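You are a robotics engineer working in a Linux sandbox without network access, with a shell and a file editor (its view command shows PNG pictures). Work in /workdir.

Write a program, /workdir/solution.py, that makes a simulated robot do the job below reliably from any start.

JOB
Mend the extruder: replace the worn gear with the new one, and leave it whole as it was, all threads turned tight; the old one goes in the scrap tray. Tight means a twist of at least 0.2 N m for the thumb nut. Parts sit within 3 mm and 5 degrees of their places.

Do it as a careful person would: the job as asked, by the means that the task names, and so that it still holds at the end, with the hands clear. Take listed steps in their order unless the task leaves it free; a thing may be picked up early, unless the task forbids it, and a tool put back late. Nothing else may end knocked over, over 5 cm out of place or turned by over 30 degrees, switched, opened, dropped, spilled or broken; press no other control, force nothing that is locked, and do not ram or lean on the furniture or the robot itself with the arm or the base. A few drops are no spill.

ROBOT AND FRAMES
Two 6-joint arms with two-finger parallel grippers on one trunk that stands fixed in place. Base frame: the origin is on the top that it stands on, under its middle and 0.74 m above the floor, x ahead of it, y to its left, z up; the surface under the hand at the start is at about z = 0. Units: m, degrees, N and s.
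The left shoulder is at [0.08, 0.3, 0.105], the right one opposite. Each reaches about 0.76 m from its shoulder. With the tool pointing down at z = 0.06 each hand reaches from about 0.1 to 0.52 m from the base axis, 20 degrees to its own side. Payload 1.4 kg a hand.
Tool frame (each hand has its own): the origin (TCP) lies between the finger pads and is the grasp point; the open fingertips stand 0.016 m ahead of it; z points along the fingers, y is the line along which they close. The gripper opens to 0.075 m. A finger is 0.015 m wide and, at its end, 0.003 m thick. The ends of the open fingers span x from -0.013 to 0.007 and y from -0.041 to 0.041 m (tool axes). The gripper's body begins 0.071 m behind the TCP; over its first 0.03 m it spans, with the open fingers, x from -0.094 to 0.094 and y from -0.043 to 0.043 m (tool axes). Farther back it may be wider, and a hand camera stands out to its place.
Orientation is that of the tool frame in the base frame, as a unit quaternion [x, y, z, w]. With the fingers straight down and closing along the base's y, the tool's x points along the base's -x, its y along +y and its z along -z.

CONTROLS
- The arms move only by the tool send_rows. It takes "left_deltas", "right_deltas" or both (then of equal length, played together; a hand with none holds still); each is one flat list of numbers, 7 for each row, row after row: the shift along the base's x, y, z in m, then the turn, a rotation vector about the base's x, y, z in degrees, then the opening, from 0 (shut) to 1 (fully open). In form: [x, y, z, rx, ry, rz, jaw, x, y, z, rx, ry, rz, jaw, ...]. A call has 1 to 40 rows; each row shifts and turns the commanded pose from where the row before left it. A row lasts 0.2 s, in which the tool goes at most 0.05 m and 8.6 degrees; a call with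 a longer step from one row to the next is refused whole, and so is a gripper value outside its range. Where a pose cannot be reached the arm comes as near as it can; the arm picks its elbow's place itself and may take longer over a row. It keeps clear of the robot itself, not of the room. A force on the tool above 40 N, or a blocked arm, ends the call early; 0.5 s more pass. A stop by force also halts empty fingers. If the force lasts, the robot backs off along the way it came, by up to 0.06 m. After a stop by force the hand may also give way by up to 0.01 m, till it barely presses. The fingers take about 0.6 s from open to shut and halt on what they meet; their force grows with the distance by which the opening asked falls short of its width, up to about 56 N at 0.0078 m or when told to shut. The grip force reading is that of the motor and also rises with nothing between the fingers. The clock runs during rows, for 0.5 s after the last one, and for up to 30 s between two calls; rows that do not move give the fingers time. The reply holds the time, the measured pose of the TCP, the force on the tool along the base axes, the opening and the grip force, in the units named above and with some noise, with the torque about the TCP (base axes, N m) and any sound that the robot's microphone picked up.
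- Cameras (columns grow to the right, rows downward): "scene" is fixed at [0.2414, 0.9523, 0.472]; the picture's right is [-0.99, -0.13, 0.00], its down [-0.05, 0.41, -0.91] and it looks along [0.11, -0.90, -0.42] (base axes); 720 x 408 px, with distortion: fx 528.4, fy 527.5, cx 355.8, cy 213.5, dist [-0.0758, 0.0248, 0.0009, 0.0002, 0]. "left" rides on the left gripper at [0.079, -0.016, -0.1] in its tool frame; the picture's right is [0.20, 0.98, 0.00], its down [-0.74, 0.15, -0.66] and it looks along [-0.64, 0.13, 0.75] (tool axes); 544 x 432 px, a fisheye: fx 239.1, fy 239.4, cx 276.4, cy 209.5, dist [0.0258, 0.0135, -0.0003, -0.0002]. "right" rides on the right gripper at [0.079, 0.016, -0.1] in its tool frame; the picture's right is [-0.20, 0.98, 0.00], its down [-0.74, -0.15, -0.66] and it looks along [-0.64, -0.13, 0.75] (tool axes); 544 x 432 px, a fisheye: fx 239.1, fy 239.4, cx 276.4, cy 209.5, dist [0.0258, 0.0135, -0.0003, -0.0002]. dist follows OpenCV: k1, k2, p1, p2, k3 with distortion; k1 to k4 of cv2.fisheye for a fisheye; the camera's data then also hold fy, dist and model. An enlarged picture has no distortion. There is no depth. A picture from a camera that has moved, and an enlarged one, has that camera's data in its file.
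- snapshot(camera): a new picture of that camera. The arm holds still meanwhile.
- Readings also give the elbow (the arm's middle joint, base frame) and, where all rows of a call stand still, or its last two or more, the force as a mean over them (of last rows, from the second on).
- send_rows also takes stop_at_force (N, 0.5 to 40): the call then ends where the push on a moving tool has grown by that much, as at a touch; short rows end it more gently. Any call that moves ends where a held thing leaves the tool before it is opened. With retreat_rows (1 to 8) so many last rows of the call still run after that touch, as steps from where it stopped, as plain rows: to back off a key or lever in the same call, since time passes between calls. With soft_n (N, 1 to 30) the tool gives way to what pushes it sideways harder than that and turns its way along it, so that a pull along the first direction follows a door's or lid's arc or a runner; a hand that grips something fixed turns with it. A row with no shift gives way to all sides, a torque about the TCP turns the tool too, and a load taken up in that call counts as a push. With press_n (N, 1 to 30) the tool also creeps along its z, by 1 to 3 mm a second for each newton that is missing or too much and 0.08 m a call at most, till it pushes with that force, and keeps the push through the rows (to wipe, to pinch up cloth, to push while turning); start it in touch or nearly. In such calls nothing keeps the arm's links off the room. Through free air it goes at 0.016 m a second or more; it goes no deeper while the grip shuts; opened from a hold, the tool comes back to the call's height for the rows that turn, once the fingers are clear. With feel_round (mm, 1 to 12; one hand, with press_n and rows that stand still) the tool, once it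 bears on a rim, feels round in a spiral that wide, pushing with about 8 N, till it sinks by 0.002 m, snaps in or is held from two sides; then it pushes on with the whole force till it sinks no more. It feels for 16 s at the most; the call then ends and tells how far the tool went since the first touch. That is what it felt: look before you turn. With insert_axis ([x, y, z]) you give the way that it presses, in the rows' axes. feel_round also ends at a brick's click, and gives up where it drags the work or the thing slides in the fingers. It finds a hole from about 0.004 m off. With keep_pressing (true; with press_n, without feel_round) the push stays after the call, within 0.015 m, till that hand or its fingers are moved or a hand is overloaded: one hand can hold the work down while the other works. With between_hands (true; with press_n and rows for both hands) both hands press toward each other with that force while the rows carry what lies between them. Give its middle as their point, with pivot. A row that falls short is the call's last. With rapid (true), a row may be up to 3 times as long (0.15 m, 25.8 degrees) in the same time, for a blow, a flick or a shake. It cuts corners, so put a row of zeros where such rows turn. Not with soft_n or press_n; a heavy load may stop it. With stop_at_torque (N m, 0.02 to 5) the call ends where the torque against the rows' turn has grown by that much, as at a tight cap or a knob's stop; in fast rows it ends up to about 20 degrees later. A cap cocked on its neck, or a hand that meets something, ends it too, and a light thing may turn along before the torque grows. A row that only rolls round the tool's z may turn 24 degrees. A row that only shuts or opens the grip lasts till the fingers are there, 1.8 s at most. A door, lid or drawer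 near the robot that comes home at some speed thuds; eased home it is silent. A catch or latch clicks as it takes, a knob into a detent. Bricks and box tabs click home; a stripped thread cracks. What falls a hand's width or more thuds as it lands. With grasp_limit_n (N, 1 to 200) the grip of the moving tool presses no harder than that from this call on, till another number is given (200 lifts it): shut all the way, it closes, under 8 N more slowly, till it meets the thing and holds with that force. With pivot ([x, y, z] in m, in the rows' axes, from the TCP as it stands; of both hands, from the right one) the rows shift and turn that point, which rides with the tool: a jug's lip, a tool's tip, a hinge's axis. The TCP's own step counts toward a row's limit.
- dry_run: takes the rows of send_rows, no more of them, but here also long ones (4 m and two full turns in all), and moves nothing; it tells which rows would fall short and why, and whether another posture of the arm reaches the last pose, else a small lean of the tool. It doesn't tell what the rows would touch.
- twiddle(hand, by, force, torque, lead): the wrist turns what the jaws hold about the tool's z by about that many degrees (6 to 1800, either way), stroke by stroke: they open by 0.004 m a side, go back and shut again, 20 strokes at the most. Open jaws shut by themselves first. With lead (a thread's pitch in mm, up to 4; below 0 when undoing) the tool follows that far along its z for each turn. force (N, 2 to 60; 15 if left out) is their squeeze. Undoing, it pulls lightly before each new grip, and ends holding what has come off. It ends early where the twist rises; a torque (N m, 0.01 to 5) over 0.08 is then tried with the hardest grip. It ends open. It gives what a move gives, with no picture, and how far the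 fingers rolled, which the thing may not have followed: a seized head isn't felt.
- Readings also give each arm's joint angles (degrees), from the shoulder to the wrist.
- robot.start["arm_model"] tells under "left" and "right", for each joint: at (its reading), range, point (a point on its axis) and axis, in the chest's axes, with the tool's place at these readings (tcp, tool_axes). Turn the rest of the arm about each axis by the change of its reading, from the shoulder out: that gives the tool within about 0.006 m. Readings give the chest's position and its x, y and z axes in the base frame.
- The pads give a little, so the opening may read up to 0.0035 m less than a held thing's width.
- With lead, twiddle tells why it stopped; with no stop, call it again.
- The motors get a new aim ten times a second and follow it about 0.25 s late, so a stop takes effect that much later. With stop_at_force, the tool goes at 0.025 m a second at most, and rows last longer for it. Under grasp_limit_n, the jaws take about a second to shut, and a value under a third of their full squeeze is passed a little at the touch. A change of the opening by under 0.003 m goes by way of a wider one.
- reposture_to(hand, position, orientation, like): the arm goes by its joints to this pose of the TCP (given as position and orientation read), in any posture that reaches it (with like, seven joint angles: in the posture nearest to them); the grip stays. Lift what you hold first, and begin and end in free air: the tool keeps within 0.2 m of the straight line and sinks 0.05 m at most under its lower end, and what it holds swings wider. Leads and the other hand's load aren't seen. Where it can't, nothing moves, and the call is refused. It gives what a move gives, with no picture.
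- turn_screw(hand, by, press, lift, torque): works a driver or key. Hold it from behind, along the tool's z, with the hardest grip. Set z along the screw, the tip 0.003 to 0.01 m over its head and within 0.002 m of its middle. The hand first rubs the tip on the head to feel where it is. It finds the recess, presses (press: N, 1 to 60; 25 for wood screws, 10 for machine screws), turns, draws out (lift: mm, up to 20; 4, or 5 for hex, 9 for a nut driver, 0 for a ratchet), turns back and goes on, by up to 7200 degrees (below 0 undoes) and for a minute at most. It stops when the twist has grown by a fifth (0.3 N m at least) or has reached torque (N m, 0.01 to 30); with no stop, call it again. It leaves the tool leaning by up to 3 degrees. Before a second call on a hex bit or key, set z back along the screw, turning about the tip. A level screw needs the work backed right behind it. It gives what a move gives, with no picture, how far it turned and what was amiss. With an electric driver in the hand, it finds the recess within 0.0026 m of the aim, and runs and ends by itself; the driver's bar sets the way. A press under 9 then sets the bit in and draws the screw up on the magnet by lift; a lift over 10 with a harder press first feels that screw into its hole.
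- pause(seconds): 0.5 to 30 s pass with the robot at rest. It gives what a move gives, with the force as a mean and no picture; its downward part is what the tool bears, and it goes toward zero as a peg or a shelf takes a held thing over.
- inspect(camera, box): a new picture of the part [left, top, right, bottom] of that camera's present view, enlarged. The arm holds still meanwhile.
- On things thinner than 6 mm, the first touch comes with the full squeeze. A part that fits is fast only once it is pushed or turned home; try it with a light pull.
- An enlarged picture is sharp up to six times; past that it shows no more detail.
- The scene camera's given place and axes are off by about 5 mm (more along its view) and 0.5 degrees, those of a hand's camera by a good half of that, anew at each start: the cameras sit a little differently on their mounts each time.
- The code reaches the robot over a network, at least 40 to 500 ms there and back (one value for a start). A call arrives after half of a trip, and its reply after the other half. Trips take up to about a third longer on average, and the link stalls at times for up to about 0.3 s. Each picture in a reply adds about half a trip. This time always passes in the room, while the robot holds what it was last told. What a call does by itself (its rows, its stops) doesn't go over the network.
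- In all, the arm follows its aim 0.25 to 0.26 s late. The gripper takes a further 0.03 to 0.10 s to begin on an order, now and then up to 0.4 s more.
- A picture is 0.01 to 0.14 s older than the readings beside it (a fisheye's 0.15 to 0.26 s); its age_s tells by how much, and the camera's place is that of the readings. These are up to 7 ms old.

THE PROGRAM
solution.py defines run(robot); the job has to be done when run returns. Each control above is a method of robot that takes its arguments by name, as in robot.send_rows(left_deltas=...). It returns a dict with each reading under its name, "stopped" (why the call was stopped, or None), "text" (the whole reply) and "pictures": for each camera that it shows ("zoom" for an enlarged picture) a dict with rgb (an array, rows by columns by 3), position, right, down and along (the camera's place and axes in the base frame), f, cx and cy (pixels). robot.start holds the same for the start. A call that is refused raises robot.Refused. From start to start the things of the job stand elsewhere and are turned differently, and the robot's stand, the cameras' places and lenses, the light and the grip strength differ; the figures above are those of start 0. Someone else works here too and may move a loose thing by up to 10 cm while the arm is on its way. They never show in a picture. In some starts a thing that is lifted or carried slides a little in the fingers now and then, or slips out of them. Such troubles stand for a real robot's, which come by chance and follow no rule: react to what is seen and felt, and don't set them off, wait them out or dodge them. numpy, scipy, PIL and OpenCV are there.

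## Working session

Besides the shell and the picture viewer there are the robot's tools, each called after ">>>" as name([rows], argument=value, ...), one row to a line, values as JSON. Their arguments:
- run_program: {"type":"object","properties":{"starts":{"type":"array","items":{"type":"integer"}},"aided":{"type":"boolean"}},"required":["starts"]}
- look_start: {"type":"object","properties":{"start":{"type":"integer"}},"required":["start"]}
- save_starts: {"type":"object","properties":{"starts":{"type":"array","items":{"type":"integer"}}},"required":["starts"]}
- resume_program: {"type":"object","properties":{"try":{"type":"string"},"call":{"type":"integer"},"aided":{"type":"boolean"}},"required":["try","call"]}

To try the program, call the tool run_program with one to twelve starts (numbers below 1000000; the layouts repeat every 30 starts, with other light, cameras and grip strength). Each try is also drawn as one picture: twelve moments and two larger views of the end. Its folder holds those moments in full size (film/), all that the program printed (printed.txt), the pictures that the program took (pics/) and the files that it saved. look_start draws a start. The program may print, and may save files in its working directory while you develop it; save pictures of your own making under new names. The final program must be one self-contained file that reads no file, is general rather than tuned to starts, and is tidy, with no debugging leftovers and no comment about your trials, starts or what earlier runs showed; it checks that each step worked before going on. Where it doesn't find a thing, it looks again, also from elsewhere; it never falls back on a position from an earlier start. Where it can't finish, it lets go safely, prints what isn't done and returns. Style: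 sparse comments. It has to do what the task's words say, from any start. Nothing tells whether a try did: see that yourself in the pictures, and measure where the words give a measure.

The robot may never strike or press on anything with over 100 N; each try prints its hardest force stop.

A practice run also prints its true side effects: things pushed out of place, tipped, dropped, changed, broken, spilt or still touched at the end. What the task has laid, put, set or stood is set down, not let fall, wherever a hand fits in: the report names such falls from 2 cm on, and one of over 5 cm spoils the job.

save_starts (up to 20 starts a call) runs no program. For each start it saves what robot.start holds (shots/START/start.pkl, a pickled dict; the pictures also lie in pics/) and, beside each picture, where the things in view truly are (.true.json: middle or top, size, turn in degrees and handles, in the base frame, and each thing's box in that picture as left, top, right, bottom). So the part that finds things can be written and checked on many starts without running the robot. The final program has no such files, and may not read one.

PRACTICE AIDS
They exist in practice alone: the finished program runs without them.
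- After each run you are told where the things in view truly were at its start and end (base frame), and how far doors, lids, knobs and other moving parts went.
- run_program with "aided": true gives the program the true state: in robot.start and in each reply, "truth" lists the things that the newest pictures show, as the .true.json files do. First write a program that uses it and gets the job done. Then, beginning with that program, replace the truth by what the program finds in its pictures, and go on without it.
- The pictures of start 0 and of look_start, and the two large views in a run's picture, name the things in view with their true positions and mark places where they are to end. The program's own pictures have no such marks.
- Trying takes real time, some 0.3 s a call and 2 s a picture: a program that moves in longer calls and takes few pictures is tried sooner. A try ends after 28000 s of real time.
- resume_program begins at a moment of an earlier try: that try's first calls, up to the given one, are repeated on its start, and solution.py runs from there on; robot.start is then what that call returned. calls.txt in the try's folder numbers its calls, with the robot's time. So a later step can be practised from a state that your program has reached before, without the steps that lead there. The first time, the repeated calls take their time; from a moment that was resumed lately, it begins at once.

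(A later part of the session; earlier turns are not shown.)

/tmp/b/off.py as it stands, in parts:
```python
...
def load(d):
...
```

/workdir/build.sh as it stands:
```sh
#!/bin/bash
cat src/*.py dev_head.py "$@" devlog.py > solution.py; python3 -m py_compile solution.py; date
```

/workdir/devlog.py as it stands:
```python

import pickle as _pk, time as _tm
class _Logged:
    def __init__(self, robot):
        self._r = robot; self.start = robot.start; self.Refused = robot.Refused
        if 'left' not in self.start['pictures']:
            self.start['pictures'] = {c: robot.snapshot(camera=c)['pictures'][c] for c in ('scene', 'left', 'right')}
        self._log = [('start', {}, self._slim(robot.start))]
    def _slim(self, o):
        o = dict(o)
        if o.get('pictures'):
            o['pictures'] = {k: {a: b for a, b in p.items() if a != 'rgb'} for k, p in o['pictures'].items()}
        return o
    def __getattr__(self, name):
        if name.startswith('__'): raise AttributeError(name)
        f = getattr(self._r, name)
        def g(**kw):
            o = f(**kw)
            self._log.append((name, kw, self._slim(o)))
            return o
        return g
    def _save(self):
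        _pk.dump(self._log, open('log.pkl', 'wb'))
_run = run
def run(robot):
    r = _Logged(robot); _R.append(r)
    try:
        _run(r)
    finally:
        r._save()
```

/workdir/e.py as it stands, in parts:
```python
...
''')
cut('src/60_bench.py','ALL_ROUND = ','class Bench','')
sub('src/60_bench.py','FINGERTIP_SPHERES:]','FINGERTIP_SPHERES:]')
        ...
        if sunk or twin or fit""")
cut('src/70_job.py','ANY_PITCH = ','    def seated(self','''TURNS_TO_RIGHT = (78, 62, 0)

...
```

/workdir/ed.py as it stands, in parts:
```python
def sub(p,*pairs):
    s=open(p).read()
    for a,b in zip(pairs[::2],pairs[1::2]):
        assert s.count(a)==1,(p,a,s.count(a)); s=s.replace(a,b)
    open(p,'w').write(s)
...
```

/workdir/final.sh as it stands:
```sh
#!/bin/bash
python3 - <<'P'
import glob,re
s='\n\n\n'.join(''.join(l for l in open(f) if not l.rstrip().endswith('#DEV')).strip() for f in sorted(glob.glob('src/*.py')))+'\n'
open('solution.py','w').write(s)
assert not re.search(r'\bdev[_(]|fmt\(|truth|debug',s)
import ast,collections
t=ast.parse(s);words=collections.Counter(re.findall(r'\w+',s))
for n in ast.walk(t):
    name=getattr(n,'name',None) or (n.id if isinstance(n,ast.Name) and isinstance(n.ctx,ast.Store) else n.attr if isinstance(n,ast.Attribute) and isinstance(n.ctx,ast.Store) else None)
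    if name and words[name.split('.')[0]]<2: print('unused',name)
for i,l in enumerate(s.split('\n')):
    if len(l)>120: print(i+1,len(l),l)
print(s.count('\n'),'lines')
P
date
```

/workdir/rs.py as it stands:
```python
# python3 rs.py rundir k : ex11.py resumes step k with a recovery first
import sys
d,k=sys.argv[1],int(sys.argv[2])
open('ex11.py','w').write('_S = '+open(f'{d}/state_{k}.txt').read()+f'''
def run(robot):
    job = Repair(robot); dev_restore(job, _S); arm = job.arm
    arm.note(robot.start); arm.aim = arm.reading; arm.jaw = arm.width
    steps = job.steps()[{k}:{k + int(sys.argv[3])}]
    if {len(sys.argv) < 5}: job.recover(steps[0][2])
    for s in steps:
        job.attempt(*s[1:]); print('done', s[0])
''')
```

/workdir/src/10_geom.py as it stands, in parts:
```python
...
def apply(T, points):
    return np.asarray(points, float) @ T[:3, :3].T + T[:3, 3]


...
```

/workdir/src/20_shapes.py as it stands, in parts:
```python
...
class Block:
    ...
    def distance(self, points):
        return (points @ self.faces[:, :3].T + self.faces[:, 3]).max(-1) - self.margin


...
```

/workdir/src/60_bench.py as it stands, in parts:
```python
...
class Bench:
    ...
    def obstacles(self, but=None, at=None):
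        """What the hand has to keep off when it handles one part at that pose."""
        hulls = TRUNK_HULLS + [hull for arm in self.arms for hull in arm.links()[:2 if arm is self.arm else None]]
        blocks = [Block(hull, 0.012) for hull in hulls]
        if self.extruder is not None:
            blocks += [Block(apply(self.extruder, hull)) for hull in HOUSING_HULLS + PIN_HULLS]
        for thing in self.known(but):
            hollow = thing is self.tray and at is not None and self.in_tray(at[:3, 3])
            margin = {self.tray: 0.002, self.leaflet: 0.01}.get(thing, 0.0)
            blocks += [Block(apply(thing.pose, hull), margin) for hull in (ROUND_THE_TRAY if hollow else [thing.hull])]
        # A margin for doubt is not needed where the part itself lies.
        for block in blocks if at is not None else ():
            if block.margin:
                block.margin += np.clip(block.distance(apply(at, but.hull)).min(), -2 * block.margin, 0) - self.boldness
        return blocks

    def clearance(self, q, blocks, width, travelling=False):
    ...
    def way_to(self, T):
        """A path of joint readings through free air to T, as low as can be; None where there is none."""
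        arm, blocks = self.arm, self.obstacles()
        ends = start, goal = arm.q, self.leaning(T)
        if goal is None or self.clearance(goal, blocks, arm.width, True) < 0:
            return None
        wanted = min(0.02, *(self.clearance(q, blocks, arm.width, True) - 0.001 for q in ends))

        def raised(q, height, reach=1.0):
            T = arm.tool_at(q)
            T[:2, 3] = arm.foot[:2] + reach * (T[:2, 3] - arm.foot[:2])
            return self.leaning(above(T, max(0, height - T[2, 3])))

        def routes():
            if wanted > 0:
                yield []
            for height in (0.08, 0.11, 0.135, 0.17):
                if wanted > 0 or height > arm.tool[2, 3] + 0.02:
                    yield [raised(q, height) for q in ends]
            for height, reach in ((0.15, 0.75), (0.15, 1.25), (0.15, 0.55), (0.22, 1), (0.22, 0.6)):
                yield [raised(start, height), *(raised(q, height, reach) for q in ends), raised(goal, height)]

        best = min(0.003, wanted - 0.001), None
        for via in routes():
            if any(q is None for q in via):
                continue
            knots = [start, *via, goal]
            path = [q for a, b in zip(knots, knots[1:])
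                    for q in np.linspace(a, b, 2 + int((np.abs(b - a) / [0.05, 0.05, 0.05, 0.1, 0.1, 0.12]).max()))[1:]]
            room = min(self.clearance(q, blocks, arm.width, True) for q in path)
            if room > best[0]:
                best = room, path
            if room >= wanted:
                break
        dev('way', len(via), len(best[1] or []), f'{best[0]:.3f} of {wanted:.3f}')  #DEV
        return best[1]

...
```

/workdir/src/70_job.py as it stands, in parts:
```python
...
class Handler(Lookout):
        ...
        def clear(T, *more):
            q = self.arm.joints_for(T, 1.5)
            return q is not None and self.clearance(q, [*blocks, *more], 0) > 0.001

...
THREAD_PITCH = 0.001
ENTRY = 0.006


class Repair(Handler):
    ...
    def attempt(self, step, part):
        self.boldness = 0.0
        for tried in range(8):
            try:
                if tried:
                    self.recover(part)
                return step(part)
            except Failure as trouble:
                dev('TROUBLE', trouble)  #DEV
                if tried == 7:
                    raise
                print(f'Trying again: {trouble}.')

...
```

```bash
cd /workdir && grep -v "False\|sighting\|truth" runs/024_start0/dev.txt | cut -c1-130 | head -60; python3 - <<'P'
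import pickle,re
L=pickle.load(open('/workdir/runs/024_start0/log.pkl','rb'))
for i,(n,kw,o) in enumerate(L):
    m=re.findall(r'out of reach.*?\((.*)',o.get('text',''))
    if m or o.get('stopped'): print(i,o['left_position'],o['left_joint angles'],m[:1],o.get('stopped'),o['left_elbow'])
P
```

```text
[3] examine new gear 0.98 158 tone 0.61 tilt 0 [123.7, 256.9, 10.3] 0.98/157/0 0.98/158/0
[3] way 2 24 0.025 of 0.020
[5] examine new gear 0.97 148 tone 0.83 tilt 1 [123.5, 258.9, 10.7] 0.97/148/1 0.97/147/179 0.92/140/1
[6] TROUBLE there is no room to get at the new gear
[10] examine new gear 0.97 147 tone 0.92 tilt 4 [123.9, 259.0, 9.2] 0.97/147/4 0.95/145/4
[10] way 0 6 0.026 of 0.020
[12] examine new gear 0.97 147 tone 0.84 tilt 1 [123.6, 258.5, 10.7] 0.97/147/1 0.97/147/0 0.96/146/1
[13] TROUBLE there is no room to get at the new gear
[17] examine new gear 0.97 148 tone 0.93 tilt 4 [123.9, 258.9, 9.3] 0.95/144/4 0.96/146/4
[17] way 0 6 0.026 of 0.020
[19] examine new gear 0.99 150 tone 0.84 tilt 2 [123.5, 258.7, 10.7] 0.98/149/1 0.99/150/2 0.97/147/1
[20] plan new gear tilt 2>0 lean 32>30 w 0.025 [ 8.  2. 18.] 0.93 1.99
[21] TROUBLE there is no clear way for the arm
[25] examine new gear 0.95 145 tone 0.92 tilt 4 [124.0, 258.5, 9.0] 0.95/145/4 0.92/140/180
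[25] way 0 6 0.026 of 0.020
[27] examine new gear 0.99 150 tone 0.84 tilt 1 [123.3, 258.2, 10.8] 0.97/148/1 0.97/148/2 0.96/146/1
[28] plan new gear tilt 1>0 lean 30>30 w 0.025 [ 8.  2. 18.] 0.89 2.01
[29] TROUBLE there is no clear way for the arm
[33] examine new gear 0.97 147 tone 0.93 tilt 4 [123.7, 258.8, 9.0] 0.97/147/4 0.96/146/4
[33] way 0 6 0.026 of 0.020
[35] examine new gear 0.97 147 tone 0.84 tilt 1 [123.3, 258.7, 10.7] 0.96/146/1 0.97/147/1 0.96/146/1
[36] TROUBLE there is no room to get at the new gear
[40] examine new gear 0.97 147 tone 0.92 tilt 5 [123.9, 258.6, 9.2] 0.95/144/4 0.97/147/5
[40] way 0 6 0.026 of 0.020
[42] examine new gear 0.98 149 tone 0.84 tilt 177 [122.9, 258.5, 11.1] 0.96/146/1 0.98/149/177 0.96/146/1
[43] shove new gear 0.035 68 120 -30 0.008 > 0.008
[44] way 0 6 0.005 of 0.004
[51] examine new gear 0.93 142 tone 0.74 tilt 1 [125.2, 281.8, 11.1] 0.93/141/1 0.93/142/1
[51] way 2 20 -0.015 of -0.016
[53] examine new gear 0.93 141 tone 0.75 tilt 5 [125.8, 282.4, 9.9] 0.93/141/5 0.93/141/1 0.91/138/1
[54] plan new gear tilt 5>0 lean 36>38 w 0.025 [ 8. -2. 14.] 0.44 1.41
[55] TROUBLE there is no clear way for the arm
[59] examine new gear 0.93 141 tone 0.77 tilt 1 [124.9, 281.5, 10.7] 0.91/138/1 0.93/141/1
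[59] way 2 19 -0.016 of -0.018
[60] stopped: stopped in row 21 (left hand): the arm was blocked (forearm on something outside); the commanded pose is now the mea
[60] TROUBLE the arm was stopped (stopped in row 21 (left hand): the arm was blocked (forearm on something outside); the commanded
[64] examine new gear 0.94 168 tone 0.60 tilt 0 [125.2, 283.1, 10.7] 0.94/168/0 0.96/152/180
[64] way 0 3 0.028 of 0.020
[66] examine new gear 0.98 149 tone 0.70 tilt 0 [125.1, 282.2, 10.9] 0.97/147/0 0.98/149/0 0.97/147/0
[67] plan new gear tilt 0>0 lean 30>30 w 0.025 [ 8.  0. 18.] 0.98 2.01
[68] TROUBLE there is no clear way for the arm
52 [0.1402, 0.2678, 0.0881] [1.4, -6.4, 0.0, 130.3, 82.9, 81.7, 8.2] ["row 4: the arm would meet the robot's body; short by 0.005 m and 3.0 degrees)"] None [0.0511, 0.3001, 0.3669]
56 [0.139, 0.2674, 0.0893] [0.2, -6.8, 0.0, 130.6, 83.3, 81.0, 8.4] ["row 1: the arm would meet the robot's body; short by 0.006 m and 4.0 degrees)"] None [0.049, 0.3001, 0.3669]
60 [0.1686, 0.2752, 0.0689] [18.2, 16.9, 0.0, 121.0, 84.9, 97.2, 13.8] [] stopped in row 21 (left hand): the arm was blocked (forearm on something outside); the commanded pose is now the measured one [0.1521, 0.27, 0.3581]
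```

View /workdir/runs/024_start0/film.png

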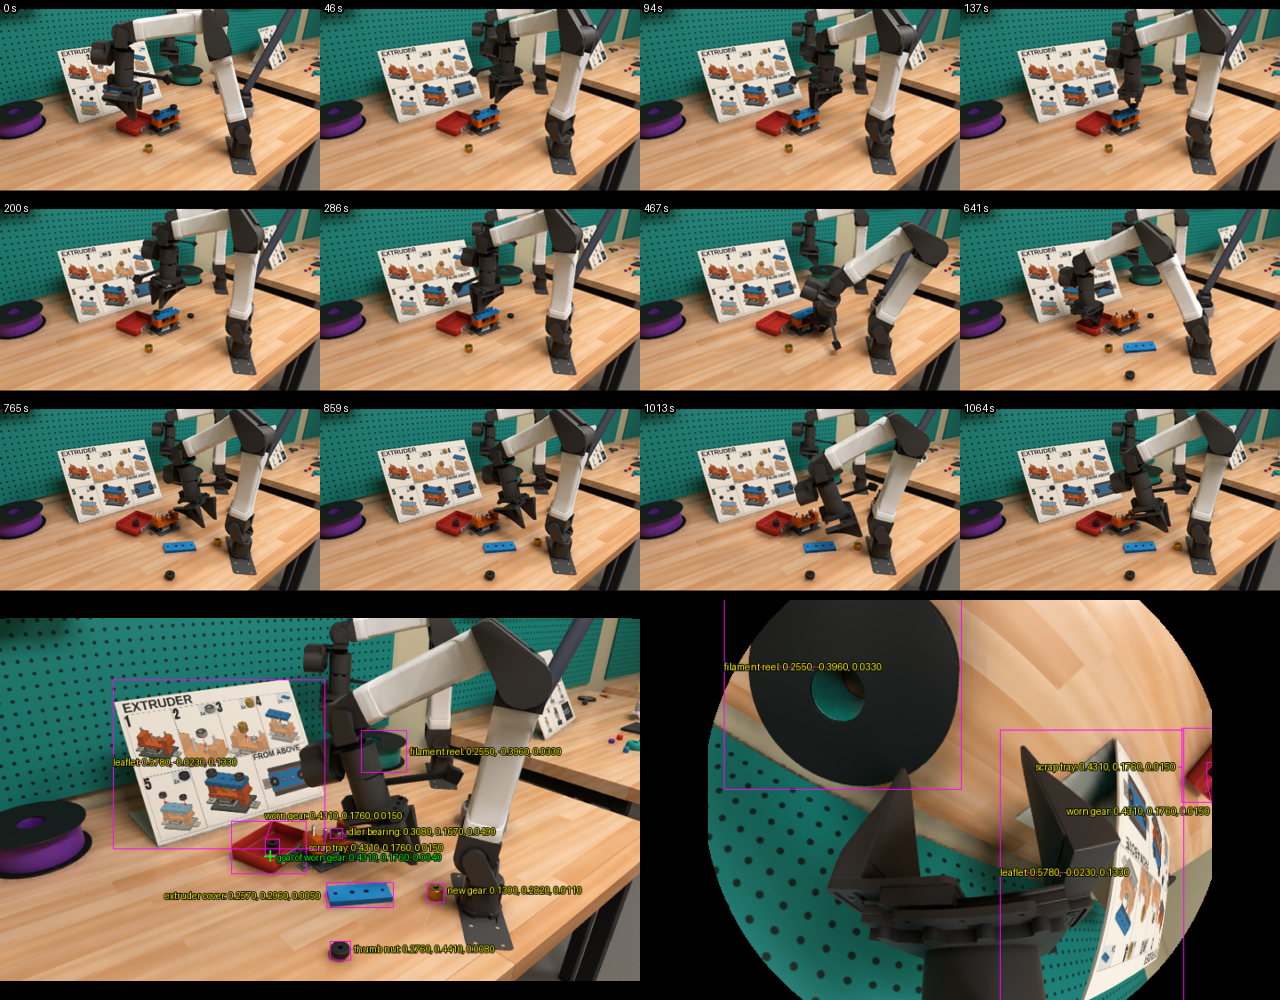

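```bash
cd /workdir && python3 - <<'P'
exec(open('/workdir/ed.py').read())
sub('src/60_bench.py','''        # A margin for doubt is not needed where the part itself lies.
        for block in blocks if at is not None else ():
            if block.margin:
                block.margin += np.clip(block.distance(apply(at, but.hull)).min(), -2 * block.margin, 0) - self.boldness
''','''        for block in (block for block in blocks if block.margin):
            if at is not None:
                # A margin for doubt is not needed where the part itself lies.
                block.margin += np.clip(block.distance(apply(at, but.hull)).min(), -2 * block.margin, 0)
            block.margin -= self.boldness
''','''        if goal is None or self.clearance(goal, blocks, arm.width, True) < 0:
            return None
        wanted = min(0.02, *(self.clearance(q, blocks, arm.width, True) - 0.001 for q in ends))
''','''        if goal is None:
            return None
        here, there = (self.clearance(q, blocks, arm.width, True) for q in ends)
        if there < 0:
            return None
        squeezed = max(0, 0.001 - here)
        wanted = min(0.021, here + squeezed, there) - 0.001
''','''            if wanted > 0:
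                yield []''','''            if min(here, there) > 0.001:
                yield []''','''if wanted > 0 or height''','''if not squeezed or height''','''            room = min(self.clearance(q, blocks, arm.width, True) for q in path)
''','''            rooms = np.array([self.clearance(q, blocks, arm.width, True) for q in path])
            # A hand that starts too close to something is let off only until it has got clear.
            room = (rooms + squeezed * (np.maximum.accumulate(rooms) < 0.001)).min()
''')
P
./build.sh ex11.py
```

```text
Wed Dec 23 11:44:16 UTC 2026
```

>>> resume_program(try="023_start0", call=281, aided=true)

```text
start 0: the program ran to its end; ended at 949 s after 73 calls; force stops 0; side effects: none; picture: runs/025_start0/film.png
truly, at the start (base frame, m): idler bearing middle [0.308, 0.167, 0.049], turned -135.0 degrees; new gear middle [0.356, 0.325, 0.011], turned 90.0 degrees; extruder cover middle [0.318, 0.177, 0.066], turned -135.0 degrees; thumb nut middle [0.346, 0.205, 0.079], turned -135.0 degrees; thumb nut middle [0.29, 0.148, 0.079], turned -135.0 degrees; worn gear middle [0.327, 0.185, 0.049], turned -135.0 degrees; scrap tray top [0.431, 0.176, 0.004], turned -116.0 degrees; filament reel middle [0.255, -0.396, 0.033], turned -135.0 degrees; scrap tray middle [0.431, 0.176, 0.015], turned -116.0 degrees; leaflet middle [0.578, -0.023, 0.133], turned -135.0 degrees
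truly, at the end (base frame, m): idler bearing middle [0.308, 0.167, 0.049], turned -135.0 degrees; new gear middle [0.327, 0.185, 0.049], turned 10.0 degrees; extruder cover middle [0.257, 0.296, 0.005], turned -165.0 degrees; thumb nut middle [0.276, 0.441, 0.008], turned 69.0 degrees; thumb nut middle [0.222, 0.075, 0.008], turned -49.0 degrees; worn gear middle [0.431, 0.176, 0.015], turned 60.0 degrees; scrap tray top [0.431, 0.176, 0.004], turned -116.0 degrees; scrap tray middle [0.431, 0.176, 0.015], turned -116.0 degrees; filament reel middle [0.255, -0.396, 0.033], turned -135.0 degrees; leaflet middle [0.578, -0.023, 0.133], turned -135.0 degrees
Trying again: there is no room to get at the new gear.
Trying again: there is no room to get at the new gear.
done fit the new gear
```

```bash
cd /workdir && grep -v "False\|sighting\|truth" runs/025_start0/dev.txt | cut -c1-130 | head -40; python3 rs.py runs/023_start22 0 1; ./build.sh ex11.py
```

```text
[3] examine new gear 0.98 158 tone 0.61 tilt 180 [123.7, 256.9, 10.4] 0.98/157/0 0.98/158/180
[3] way 2 24 0.025 of 0.020
[5] examine new gear 0.99 150 tone 0.83 tilt 179 [123.7, 258.7, 10.8] 0.96/146/0 0.98/149/179 0.97/148/179
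[6] TROUBLE there is no room to get at the new gear
[10] examine new gear 0.97 147 tone 0.92 tilt 4 [124.0, 258.8, 9.3] 0.97/147/4 0.96/146/4
[10] way 0 6 0.026 of 0.020
[12] examine new gear 0.97 148 tone 0.83 tilt 1 [123.6, 258.7, 10.7] 0.97/148/0 0.97/148/1 0.97/147/1
[13] TROUBLE there is no room to get at the new gear
[17] examine new gear 0.97 148 tone 0.92 tilt 176 [123.9, 258.8, 8.8] 0.97/148/4 0.97/148/176
[17] way 0 6 0.026 of 0.020
[19] examine new gear 0.97 148 tone 0.83 tilt 0 [123.7, 258.2, 10.9] 0.95/145/1 0.97/148/0 0.95/145/179
[20] plan new gear tilt 0>0 lean 30>30 w 0.025 [ 8.  2. 18.] 0.88 2.01
[21] way 0 4 0.004 of 0.003
[23] examine new gear 0.95 145 tone 0.90 tilt 1 [124.0, 258.0, 10.7]
[23] measure [0.24 -0.27 -0.22 0.46 -0.93 -0.01]
[24] steer [-0.13 0.15 1.09 -0.23 0.08 0.09] [ 0.2 -0.4  1.4]
[26] gripped 0.0232 [-0.67 -0.33 0.68 -0.14 0.21 -0.03] [-0.2  0.4  0. ]
[28] held new gear 0.88 97 [0.45 -0.17 0.11 0.15 1.01 0.00]
[28] way 0 16 0.011 of 0.002
[30] held new gear 0.93 103 [-0.09 -0.06 -2.37 -0.17 -1.53 -0.00]
[32] lower 5.5 [-0.72 0.86 -0.89 0.62 -0.10 0.09] [-1.3 -0.9 -0.2]
[33] lower 3.0 [-1.12 1.07 -0.62 0.62 -0.10 0.13] [0.3 0.1 0.5]
[34] lower 0.5 [-1.18 0.07 0.85 0.23 -0.03 0.22] [-2.7 -1.1  0.1]
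[35] lower -2.0 [-1.31 -0.63 2.96 -0.24 -0.00 0.33] [1.2 0.2 4.4]
[39] examine new gear 0.91 139 tone 0.87 tilt 1 [372.1, 313.6, 12.1]
[39] measure [-0.22 -0.77 0.59 -0.11 0.48 -0.00]
[39] plan new gear tilt 1>0 lean 1>0 w 0.025 [ 0.  0. 13.] 2.82 1.55
[40] way 2 10 0.026 of 0.020
[42] examine new gear 0.87 144 tone 0.90 tilt 0 [373.1, 313.0, 11.4]
[42] measure [0.99 -0.64 -0.66 0.44 -0.45 -0.00]
[43] steer [0.37 0.21 0.05 -0.06 0.01 -0.00] [-1.2  0.   0.2]
[45] gripped 0.0235 [-0.82 0.80 0.07 0.15 0.14 0.11] [2.3 0.9 2.5]
[47] held new gear 0.91 95 [0.79 1.23 -0.24 -0.14 0.30 0.00]
[47] way 2 26 0.012 of 0.011
[50] look 0.88 279
[50] learn [-0.94 0.07 0.31 0.06 -0.07 0.14] -> [-0.21 0.03 0.23 0.05 -0.08 0.10] sd [0.19 0.15 0.33 0.16 0.21 0.14]
[51] held new gear 0.88 92 [-0.11 -0.04 0.15 0.05 -0.05 -0.00]
[52] steer [-0.09 0.23 0.52 -0.15 -0.09 0.03] [-1.2  0.   0.3]
[53] steer [0.19 0.26 1.04 -0.15 -0.09 0.03] [-0.4  0.4  0. ]
[54] look 0.92 281
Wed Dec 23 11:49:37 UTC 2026
```

>>> resume_program(try="023_start22", call=99, aided=true)

```text
start 22: the program ran to its end; ended at 745 s after 112 calls; force stops 0; side effects: none; picture: runs/026_start22/film.png
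truly, at the start (base frame, m): new gear middle [0.351, -0.205, 0.011], turned -73.0 degrees; extruder cover middle [0.283, -0.071, 0.066], turned -45.0 degrees; thumb nut middle [0.255, -0.042, 0.079], turned -45.0 degrees; thumb nut middle [0.311, -0.099, 0.079], turned -45.0 degrees; scrap tray top [0.178, -0.001, 0.004], turned 76.0 degrees; filament reel middle [0.219, 0.502, 0.033], turned -45.0 degrees; leaflet middle [0.542, 0.111, 0.133], turned -35.0 degrees; scrap tray middle [0.178, -0.001, 0.015], turned 76.0 degrees
truly, at the end (base frame, m): idler bearing middle [0.293, -0.081, 0.049], turned -45.0 degrees; new gear middle [0.351, -0.205, 0.011], turned -73.0 degrees; extruder cover middle [0.283, -0.071, 0.066], turned -45.0 degrees; thumb nut middle [0.255, -0.042, 0.079], turned -45.0 degrees; thumb nut middle [0.302, -0.317, 0.008], turned 123.0 degrees; scrap tray top [0.173, 0.002, 0.004], turned 72.0 degrees; filament reel middle [0.219, 0.502, 0.033], turned -45.0 degrees; scrap tray middle [0.173, 0.002, 0.015], turned 72.0 degrees; leaflet middle [0.542, 0.111, 0.133], turned -35.0 degrees
Trying again: there is no room to get at the first thumb nut.
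Trying again: there is no room to get at the first thumb nut.
Trying again: there is no room to get at the first thumb nut.
done take the first thumb nut off
```

```bash
cd /workdir && python3 - <<'P'
exec(open('/workdir/ed.py').read())
sub('src/70_job.py','for tried in range(8):','for tried in range(ATTEMPTS):','if tried == 7:','if tried == ATTEMPTS - 1:','ENTRY = 0.006\n','ENTRY = 0.006\nATTEMPTS = 12\n')
P
./final.sh; ./build.sh ex10.py; rm -rf src_027; cp -r src src_027
```

```text
unused numpy
1747 lines
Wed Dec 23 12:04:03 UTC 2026
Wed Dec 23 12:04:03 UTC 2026
```

>>> run_program(starts=[10,12,13,15,17,19,26,29,30,51], aided=true)

```text
start 10: the program ran to its end; ended at 1744 s after 626 calls; force stops 0; side effects: none; picture: runs/027_start10/film.png
truly, at the start (base frame, m): new gear middle [0.237, -0.208, 0.011], turned -164.0 degrees; extruder cover middle [0.424, -0.212, 0.066], turned -45.0 degrees; thumb nut middle [0.396, -0.184, 0.079], turned -45.0 degrees; thumb nut middle [0.453, -0.24, 0.079], turned -45.0 degrees; worn gear middle [0.416, -0.204, 0.049], turned -45.0 degrees; scrap tray top [0.29, -0.035, 0.004], turned -45.0 degrees; filament reel middle [0.361, 0.361, 0.033], turned -45.0 degrees; leaflet middle [0.532, 0.038, 0.133], turned -38.0 degrees; scrap tray middle [0.29, -0.035, 0.015], turned -45.0 degrees
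truly, at the end (base frame, m): 
Trying again: the arm was stopped (test drop of the cover).
Trying again: the arm was stopped (test drop of the worn gear).
Trying again: the arm was stopped (test drop of the worn gear).
Trying again: the arm was stopped (test drop of the new gear).
Trying again: the arm was stopped (test drop of the new gear).
Trying again: the arm was stopped (test drop of the cover).
Trying again: the arm was stopped (test drop of the first thumb nut).
Trying again: the arm was stopped (test drop of the second thumb nut).
Trying again: the arm was stopped (test drop of the second thumb nut).
The extruder is mended.

start 12: the program ran to its end; ended at 2835 s after 948 calls; force stops 0; side effects: none; picture: runs/027_start12/film.png
truly, at the start (base frame, m): new gear middle [0.189, -0.19, 0.011], turned 77.0 degrees; extruder cover middle [0.283, 0.071, 0.066], turned -135.0 degrees; thumb nut middle [0.311, 0.099, 0.079], turned -135.0 degrees; thumb nut middle [0.255, 0.042, 0.079], turned -135.0 degrees; worn gear middle [0.291, 0.079, 0.049], turned -135.0 degrees; scrap tray top [0.46, 0.205, 0.004], turned -135.0 degrees; scrap tray middle [0.46, 0.205, 0.015], turned -135.0 degrees; filament reel middle [0.219, -0.502, 0.033], turned -135.0 degrees; leaflet middle [0.521, -0.129, 0.133], turned -116.0 degrees
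truly, at the end (base frame, m): idler bearing middle [0.273, 0.061, 0.049], turned -135.0 degrees; new gear middle [0.291, 0.079, 0.049], turned 32.0 degrees; extruder cover middle [0.284, 0.071, 0.066], turned -135.0 degrees; thumb nut middle [0.311, 0.099, 0.079], turned 1.0 degrees; thumb nut middle [0.255, 0.042, 0.079], turned -5.0 degrees; worn gear middle [0.46, 0.203, 0.015], turned 45.0 degrees; scrap tray top [0.46, 0.205, 0.004], turned -135.0 degrees; scrap tray middle [0.46, 0.205, 0.015], turned -135.0 degrees; filament reel middle [0.219, -0.502, 0.033], turned -135.0 degrees; leaflet middle [0.521, -0.129, 0.133], turned -116.0 degrees
Trying again: the arm was stopped (test drop of the second thumb nut).
Trying again: the arm was stopped (test drop of the second thumb nut).
Trying again: the arm was stopped (test drop of the cover).
Trying again: the arm was stopped (test drop of the cover).
Trying again: the arm was stopped (test drop of the first thumb nut).
Trying again: the arm was stopped (test drop of the first thumb nut).
Trying again: no grasp suits the first thumb nut.
Trying again: no grasp suits the second thumb nut.
The extruder is mended.

start 13: the program ran to its end; ended at 2595 s after 686 calls; force stops 0; side effects: feeder nut0 on the floor; picture: runs/027_start13/film.png
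truly, at the start (base frame, m): idler bearing middle [0.273, 0.061, 0.049], turned -135.0 degrees; new gear middle [0.274, 0.17, 0.011], turned -16.0 degrees; extruder cover middle [0.283, 0.071, 0.066], turned -135.0 degrees; thumb nut middle [0.311, 0.099, 0.079], turned -135.0 degrees; thumb nut middle [0.255, 0.042, 0.079], turned -135.0 degrees; worn gear middle [0.291, 0.079, 0.049], turned -135.0 degrees; scrap tray top [0.46, 0.205, 0.004], turned -135.0 degrees; scrap tray middle [0.46, 0.205, 0.015], turned -135.0 degrees; leaflet middle [0.491, -0.155, 0.133], turned -117.0 degrees; filament reel middle [0.219, -0.502, 0.033], turned -135.0 degrees
truly, at the end (base frame, m): idler bearing middle [0.273, 0.061, 0.049], turned -135.0 degrees; new gear middle [0.274, 0.17, 0.011], turned -16.0 degrees; extruder cover middle [0.283, 0.071, 0.066], turned -135.0 degrees; thumb nut middle [0.183, 0.108, 0.008], turned -127.0 degrees; worn gear middle [0.291, 0.079, 0.049], turned -135.0 degrees; scrap tray top [0.46, 0.205, 0.004], turned -135.0 degrees; leaflet middle [0.491, -0.155, 0.133], turned -117.0 degrees; filament reel middle [0.219, -0.502, 0.033], turned -135.0 degrees
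Trying again: the arm was stopped (test drop of the second thumb nut).
Trying again: the second thumb nut is nowhere to be seen.
Trying again: the fingers missed the second thumb nut.
Trying again: the fingers missed the second thumb nut.
Trying again: the second thumb nut is nowhere to be seen.
Trying again: the second thumb nut is nowhere to be seen.
Trying again: the second thumb nut is nowhere to be seen.
Trying again: the second thumb nut is nowhere to be seen.
Trying again: the second thumb nut is nowhere to be seen.
Trying again: the second thumb nut is nowhere to be seen.
Trying again: there is no clear way for the arm.
Trying again: there is no clear way for the arm.
Trying again: there is no clear way for the arm.
Trying again: there is no clear way for the arm.
Trying again: there is no clear way for the arm.
Trying again: there is no clear way for the arm.
Trying again: there is no clear way for the arm.
Trying again: there is no clear way for the arm.
Trying again: there is no clear way for the arm.
Trying again: there is no clear way for the arm.
Trying again: there is no clear way for the arm.
Giving up: there is no clear way for the arm. Not done: take the cover off; put the worn gear in the scrap tray; fit the new gear; fit the cover; screw the first thumb nut on tight; screw the second thumb nut on tight.
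The hand stays where it is: there is no clear way for the arm.

start 15: the program ran to its end; ended at 1490 s after 603 calls; force stops 0; side effects: none; picture: runs/027_start15/film.png
truly, at the start (base frame, m): new gear middle [0.276, 0.012, 0.011], turned -88.0 degrees; extruder cover middle [0.354, 0.141, 0.066], turned -135.0 degrees; thumb nut middle [0.382, 0.17, 0.079], turned -135.0 degrees; thumb nut middle [0.325, 0.113, 0.079], turned -135.0 degrees; worn gear middle [0.362, 0.15, 0.049], turned -135.0 degrees; scrap tray top [0.53, 0.276, 0.004], turned -135.0 degrees; scrap tray middle [0.53, 0.276, 0.015], turned -135.0 degrees; filament reel middle [0.29, -0.431, 0.033], turned -135.0 degrees; leaflet middle [0.537, -0.044, 0.133], turned -138.0 degrees
truly, at the end (base frame, m): new gear middle [0.362, 0.15, 0.049], turned -165.0 degrees; extruder cover middle [0.353, 0.141, 0.066], turned -135.0 degrees; thumb nut middle [0.382, 0.17, 0.079], turned -66.0 degrees; thumb nut middle [0.325, 0.113, 0.079], turned -136.0 degrees; worn gear middle [0.536, 0.281, 0.015], turned 165.0 degrees; scrap tray top [0.535, 0.281, 0.004], turned -133.0 degrees; scrap tray middle [0.535, 0.281, 0.015], turned -133.0 degrees; filament reel middle [0.29, -0.431, 0.033], turned -135.0 degrees; leaflet middle [0.537, -0.044, 0.133], turned -138.0 degrees
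Trying again: the arm was stopped (test drop of the second thumb nut).
Trying again: the arm was stopped (test drop of the second thumb nut).
Trying again: the arm was stopped (test drop of the worn gear).
Trying again: the arm was stopped (test drop of the worn gear).
Trying again: the arm was stopped (test drop of the new gear).
Trying again: the arm was stopped (test drop of the cover).
Trying again: the arm was stopped (test drop of the first thumb nut).
Trying again: the arm was stopped (test drop of the first thumb nut).
The extruder is mended.

start 17: the program ran to its end; ended at 927 s after 398 calls; force stops 0; side effects: none; picture: runs/027_start17/film.png
truly, at the start (base frame, m): idler bearing middle [0.273, 0.061, 0.049], turned -135.0 degrees; new gear middle [0.161, 0.077, 0.011], turned 6.0 degrees; extruder cover middle [0.283, 0.071, 0.066], turned -135.0 degrees; thumb nut middle [0.311, 0.099, 0.079], turned -135.0 degrees; thumb nut middle [0.255, 0.042, 0.079], turned -135.0 degrees; worn gear middle [0.291, 0.079, 0.049], turned -135.0 degrees; scrap tray top [0.46, 0.205, 0.004], turned -135.0 degrees; scrap tray middle [0.46, 0.205, 0.015], turned -135.0 degrees; filament reel middle [0.219, -0.502, 0.033], turned -135.0 degrees; leaflet middle [0.559, -0.062, 0.133], turned -125.0 degrees
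truly, at the end (base frame, m): idler bearing middle [0.273, 0.061, 0.049], turned -135.0 degrees; new gear middle [0.292, 0.079, 0.049], turned -55.0 degrees; extruder cover middle [0.283, 0.07, 0.066], turned -135.0 degrees; thumb nut middle [0.311, 0.099, 0.079], turned 63.0 degrees; thumb nut middle [0.255, 0.042, 0.079], turned -104.0 degrees; worn gear middle [0.461, 0.203, 0.015], turned 164.0 degrees; scrap tray top [0.46, 0.205, 0.004], turned -135.0 degrees; scrap tray middle [0.46, 0.205, 0.015], turned -135.0 degrees; filament reel middle [0.219, -0.502, 0.033], turned -135.0 degrees; leaflet middle [0.559, -0.062, 0.133], turned -125.0 degrees
Trying again: the arm was stopped (test drop of the first thumb nut).
Trying again: the arm was stopped (test drop of the second thumb nut).
Trying again: the arm was stopped (test drop of the worn gear).
Trying again: the arm was stopped (test drop of the cover).
Trying again: the arm was stopped (test drop of the cover).
The extruder is mended.

start 19: the program ran to its end; ended at 882 s after 391 calls; force stops 0; side effects: none; picture: runs/027_start19/film.png
truly, at the start (base frame, m): idler bearing middle [0.293, -0.081, 0.049], turned -45.0 degrees; new gear middle [0.172, -0.044, 0.011], turned -73.0 degrees; extruder cover middle [0.283, -0.071, 0.066], turned -45.0 degrees; thumb nut middle [0.255, -0.042, 0.079], turned -45.0 degrees; thumb nut middle [0.311, -0.099, 0.079], turned -45.0 degrees; worn gear middle [0.274, -0.062, 0.049], turned -45.0 degrees; scrap tray top [0.382, -0.016, 0.004], turned -78.0 degrees; filament reel middle [0.219, 0.502, 0.033], turned -45.0 degrees; scrap tray middle [0.382, -0.016, 0.015], turned -78.0 degrees; leaflet middle [0.535, 0.139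, 0.133], turned -41.0 degrees; small spool middle [0.339, 0.495, 0.527], turned -45.0 degrees
truly, at the end (base frame, m): idler bearing middle [0.293, -0.081, 0.049], turned -45.0 degrees; new gear middle [0.274, -0.062, 0.049], turned 169.0 degrees; extruder cover middle [0.283, -0.071, 0.066], turned -45.0 degrees; thumb nut middle [0.255, -0.042, 0.079], turned -51.0 degrees; thumb nut middle [0.311, -0.099, 0.079], turned -143.0 degrees; worn gear middle [0.383, -0.015, 0.015], turned 105.0 degrees; scrap tray top [0.382, -0.016, 0.004], turned -78.0 degrees; filament reel middle [0.219, 0.502, 0.033], turned -45.0 degrees; scrap tray middle [0.382, -0.016, 0.015], turned -78.0 degrees; leaflet middle [0.535, 0.139, 0.133], turned -41.0 degrees; small spool middle [0.339, 0.495, 0.527], turned -45.0 degrees
Trying again: the arm was stopped (test drop of the first thumb nut).
Trying again: the arm was stopped (test drop of the second thumb nut).
The extruder is mended.

start 26: the program ran to its end; ended at 975 s after 409 calls; force stops 0; side effects: none; picture: runs/027_start26/film.png
truly, at the start (base frame, m): new gear middle [0.298, -0.163, 0.011], turned -170.0 degrees; extruder cover middle [0.424, -0.212, 0.066], turned -45.0 degrees; thumb nut middle [0.396, -0.184, 0.079], turned -45.0 degrees; thumb nut middle [0.453, -0.24, 0.079], turned -45.0 degrees; worn gear middle [0.416, -0.204, 0.049], turned -45.0 degrees; scrap tray top [0.29, -0.035, 0.004], turned -45.0 degrees; filament reel middle [0.361, 0.361, 0.033], turned -45.0 degrees; scrap tray middle [0.29, -0.035, 0.015], turned -45.0 degrees; leaflet middle [0.625, -0.008, 0.133], turned -38.0 degrees; small spool middle [0.481, 0.354, 0.527], turned -45.0 degrees
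truly, at the end (base frame, m): new gear middle [0.416, -0.204, 0.049], turned 146.0 degrees; extruder cover middle [0.425, -0.212, 0.066], turned -45.0 degrees; thumb nut middle [0.396, -0.184, 0.079], turned 138.0 degrees; thumb nut middle [0.453, -0.24, 0.079], turned 67.0 degrees; worn gear middle [0.293, -0.032, 0.015], turned -64.0 degrees; filament reel middle [0.361, 0.361, 0.033], turned -45.0 degrees; scrap tray middle [0.291, -0.034, 0.015], turned -45.0 degrees; leaflet middle [0.626, -0.007, 0.133], turned -38.0 degrees; small spool middle [0.481, 0.354, 0.527], turned -45.0 degrees
Trying again: the arm was stopped (test drop of the cover).
Trying again: the arm was stopped (stopped in row 10 (right hand): the held thing left the tool; the commanded pose is now the measured one).
Trying again: the arm was stopped (stopped in row 10 (right hand): the held thing left the tool; the commanded pose is now the measured one).
The extruder is mended.

start 29: the program ran to its end; ended at 867 s after 372 calls; force stops 0; side effects: none; picture: runs/027_start29/film.png
truly, at the start (base frame, m): new gear middle [0.498, -0.324, 0.011], turned 78.0 degrees; extruder cover middle [0.424, -0.212, 0.066], turned -45.0 degrees; thumb nut middle [0.396, -0.184, 0.079], turned -45.0 degrees; thumb nut middle [0.453, -0.24, 0.079], turned -45.0 degrees; worn gear middle [0.416, -0.204, 0.049], turned -45.0 degrees; scrap tray top [0.29, -0.035, 0.004], turned -45.0 degrees; filament reel middle [0.361, 0.361, 0.033], turned -45.0 degrees; scrap tray middle [0.29, -0.035, 0.015], turned -45.0 degrees; leaflet middle [0.675, -0.112, 0.133], turned -58.0 degrees; small spool middle [0.481, 0.354, 0.527], turned -45.0 degrees; small spool middle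 [0.361, 0.474, 0.527], turned -45.0 degrees
truly, at the end (base frame, m): new gear middle [0.416, -0.204, 0.049], turned 124.0 degrees; extruder cover middle [0.425, -0.212, 0.066], turned -45.0 degrees; thumb nut middle [0.396, -0.184, 0.079], turned -179.0 degrees; thumb nut middle [0.453, -0.24, 0.079], turned 132.0 degrees; worn gear middle [0.29, -0.034, 0.015], turned 135.0 degrees; scrap tray top [0.29, -0.035, 0.004], turned -45.0 degrees; filament reel middle [0.361, 0.361, 0.033], turned -45.0 degrees; scrap tray middle [0.29, -0.035, 0.015], turned -45.0 degrees; leaflet middle [0.675, -0.112, 0.133], turned -58.0 degrees; small spool middle [0.481, 0.354, 0.527], turned -45.0 degrees; small spool middle [0.361, 0.474, 0.527], turned -45.0 degrees
Trying again: the arm was stopped (test drop of the second thumb nut).
Trying again: the arm was stopped (test drop of the cover).
Trying again: the arm was stopped (test drop of the cover).
The extruder is mended.

start 30: the program ran to its end; ended at 6909 s after 1943 calls; force stops 0; side effects: none; picture: runs/027_start30/film.png
truly, at the start (base frame, m): idler bearing middle [0.308, 0.167, 0.049], turned -135.0 degrees; new gear middle [0.356, 0.325, 0.011], turned 90.0 degrees; extruder cover middle [0.318, 0.177, 0.066], turned -135.0 degrees; thumb nut middle [0.346, 0.205, 0.079], turned -135.0 degrees; thumb nut middle [0.29, 0.148, 0.079], turned -135.0 degrees; scrap tray top [0.431, 0.176, 0.004], turned -116.0 degrees; filament reel middle [0.255, -0.396, 0.033], turned -135.0 degrees; scrap tray middle [0.431, 0.176, 0.015], turned -116.0 degrees; leaflet middle [0.578, -0.023, 0.133], turned -135.0 degrees
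truly, at the end (base frame, m): extruder cover middle [0.319, 0.177, 0.066], turned -135.0 degrees; thumb nut middle [0.22, 0.075, 0.008], turned 155.0 degrees; thumb nut middle [0.073, 0.418, 0.014], turned 93.0 degrees; worn gear middle [0.43, 0.177, 0.015], turned 138.0 degrees; scrap tray top [0.431, 0.176, 0.004], turned -116.0 degrees; filament reel middle [0.255, -0.396, 0.033], turned -135.0 degrees; scrap tray middle [0.431, 0.176, 0.015], turned -116.0 degrees; leaflet middle [0.578, -0.023, 0.133], turned -135.0 degrees
Trying again: the arm was stopped (test drop of the second thumb nut).
Trying again: the arm was stopped (stopped in row 10 (left hand): the held thing left the tool; the commanded pose is now the measured one).
Trying again: the arm was stopped (stopped in row 10 (left hand): the held thing left the tool; the commanded pose is now the measured one).
Trying again: the arm was stopped (test drop of the cover).
Trying again: the arm was stopped (test drop of the worn gear).
Trying again: the arm was stopped (test drop of the new gear).
Trying again: the arm was stopped (test drop of the first thumb nut).
Trying again: the first thumb nut is nowhere to be seen.
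Trying again: the first thumb nut is nowhere to be seen.
Trying again: the first thumb nut is nowhere to be seen.
Trying again: the first thumb nut is nowhere to be seen.
Trying again: the first thumb nut is nowhere to be seen.
Trying again: the first thumb nut is nowhere to be seen.
Trying again: the first thumb nut is nowhere to be seen.
Trying again: the first thumb nut is nowhere to be seen.
Trying again: the first thumb nut is nowhere to be seen.
Trying again: the first thumb nut is nowhere to be seen.
Giving up: the first thumb nut is nowhere to be seen. Not done: screw the first thumb nut on tight; screw the second thumb nut on tight.

start 51: the program ran to its end; ended at 1465 s after 541 calls; force stops 0; side effects: none; picture: runs/027_start51/film.png
truly, at the start (base frame, m): new gear middle [0.421, -0.053, 0.011], turned 102.0 degrees; extruder cover middle [0.212, 0.0, 0.066], turned -45.0 degrees; thumb nut middle [0.184, 0.028, 0.079], turned -45.0 degrees; thumb nut middle [0.24, -0.028, 0.079], turned -45.0 degrees; worn gear middle [0.204, 0.008, 0.049], turned -45.0 degrees; scrap tray top [0.3, 0.071, 0.004], turned 63.0 degrees; leaflet middle [0.389, 0.323, 0.133], turned -52.0 degrees; scrap tray middle [0.3, 0.071, 0.015], turned 63.0 degrees; filament reel middle [0.148, 0.573, 0.033], turned -45.0 degrees
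truly, at the end (base frame, m): new gear middle [0.203, 0.008, 0.049], turned -73.0 degrees; extruder cover middle [0.212, 0.0, 0.066], turned -45.0 degrees; thumb nut middle [0.184, 0.028, 0.079], turned 151.0 degrees; thumb nut middle [0.24, -0.028, 0.079], turned 43.0 degrees; worn gear middle [0.267, 0.044, 0.015], turned -47.0 degrees; scrap tray top [0.3, 0.071, 0.004], turned 62.0 degrees; leaflet middle [0.389, 0.323, 0.133], turned -52.0 degrees; scrap tray middle [0.3, 0.071, 0.015], turned 62.0 degrees; filament reel middle [0.148, 0.573, 0.033], turned -45.0 degrees
Trying again: the arm was stopped (test drop of the first thumb nut).
Trying again: the arm was stopped (test drop of the first thumb nut).
Trying again: the arm was stopped (test drop of the second thumb nut).
Trying again: the arm was stopped (test drop of the cover).
Trying again: the arm was stopped (test drop of the worn gear).
Trying again: the new gear is not where it was.
Trying again: the arm was stopped (test drop of the new gear).
Trying again: the arm was stopped (test drop of the new gear).
Trying again: the arm was stopped (test drop of the cover).
Trying again: the arm was stopped (test drop of the second thumb nut).
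The extruder is mended.
```

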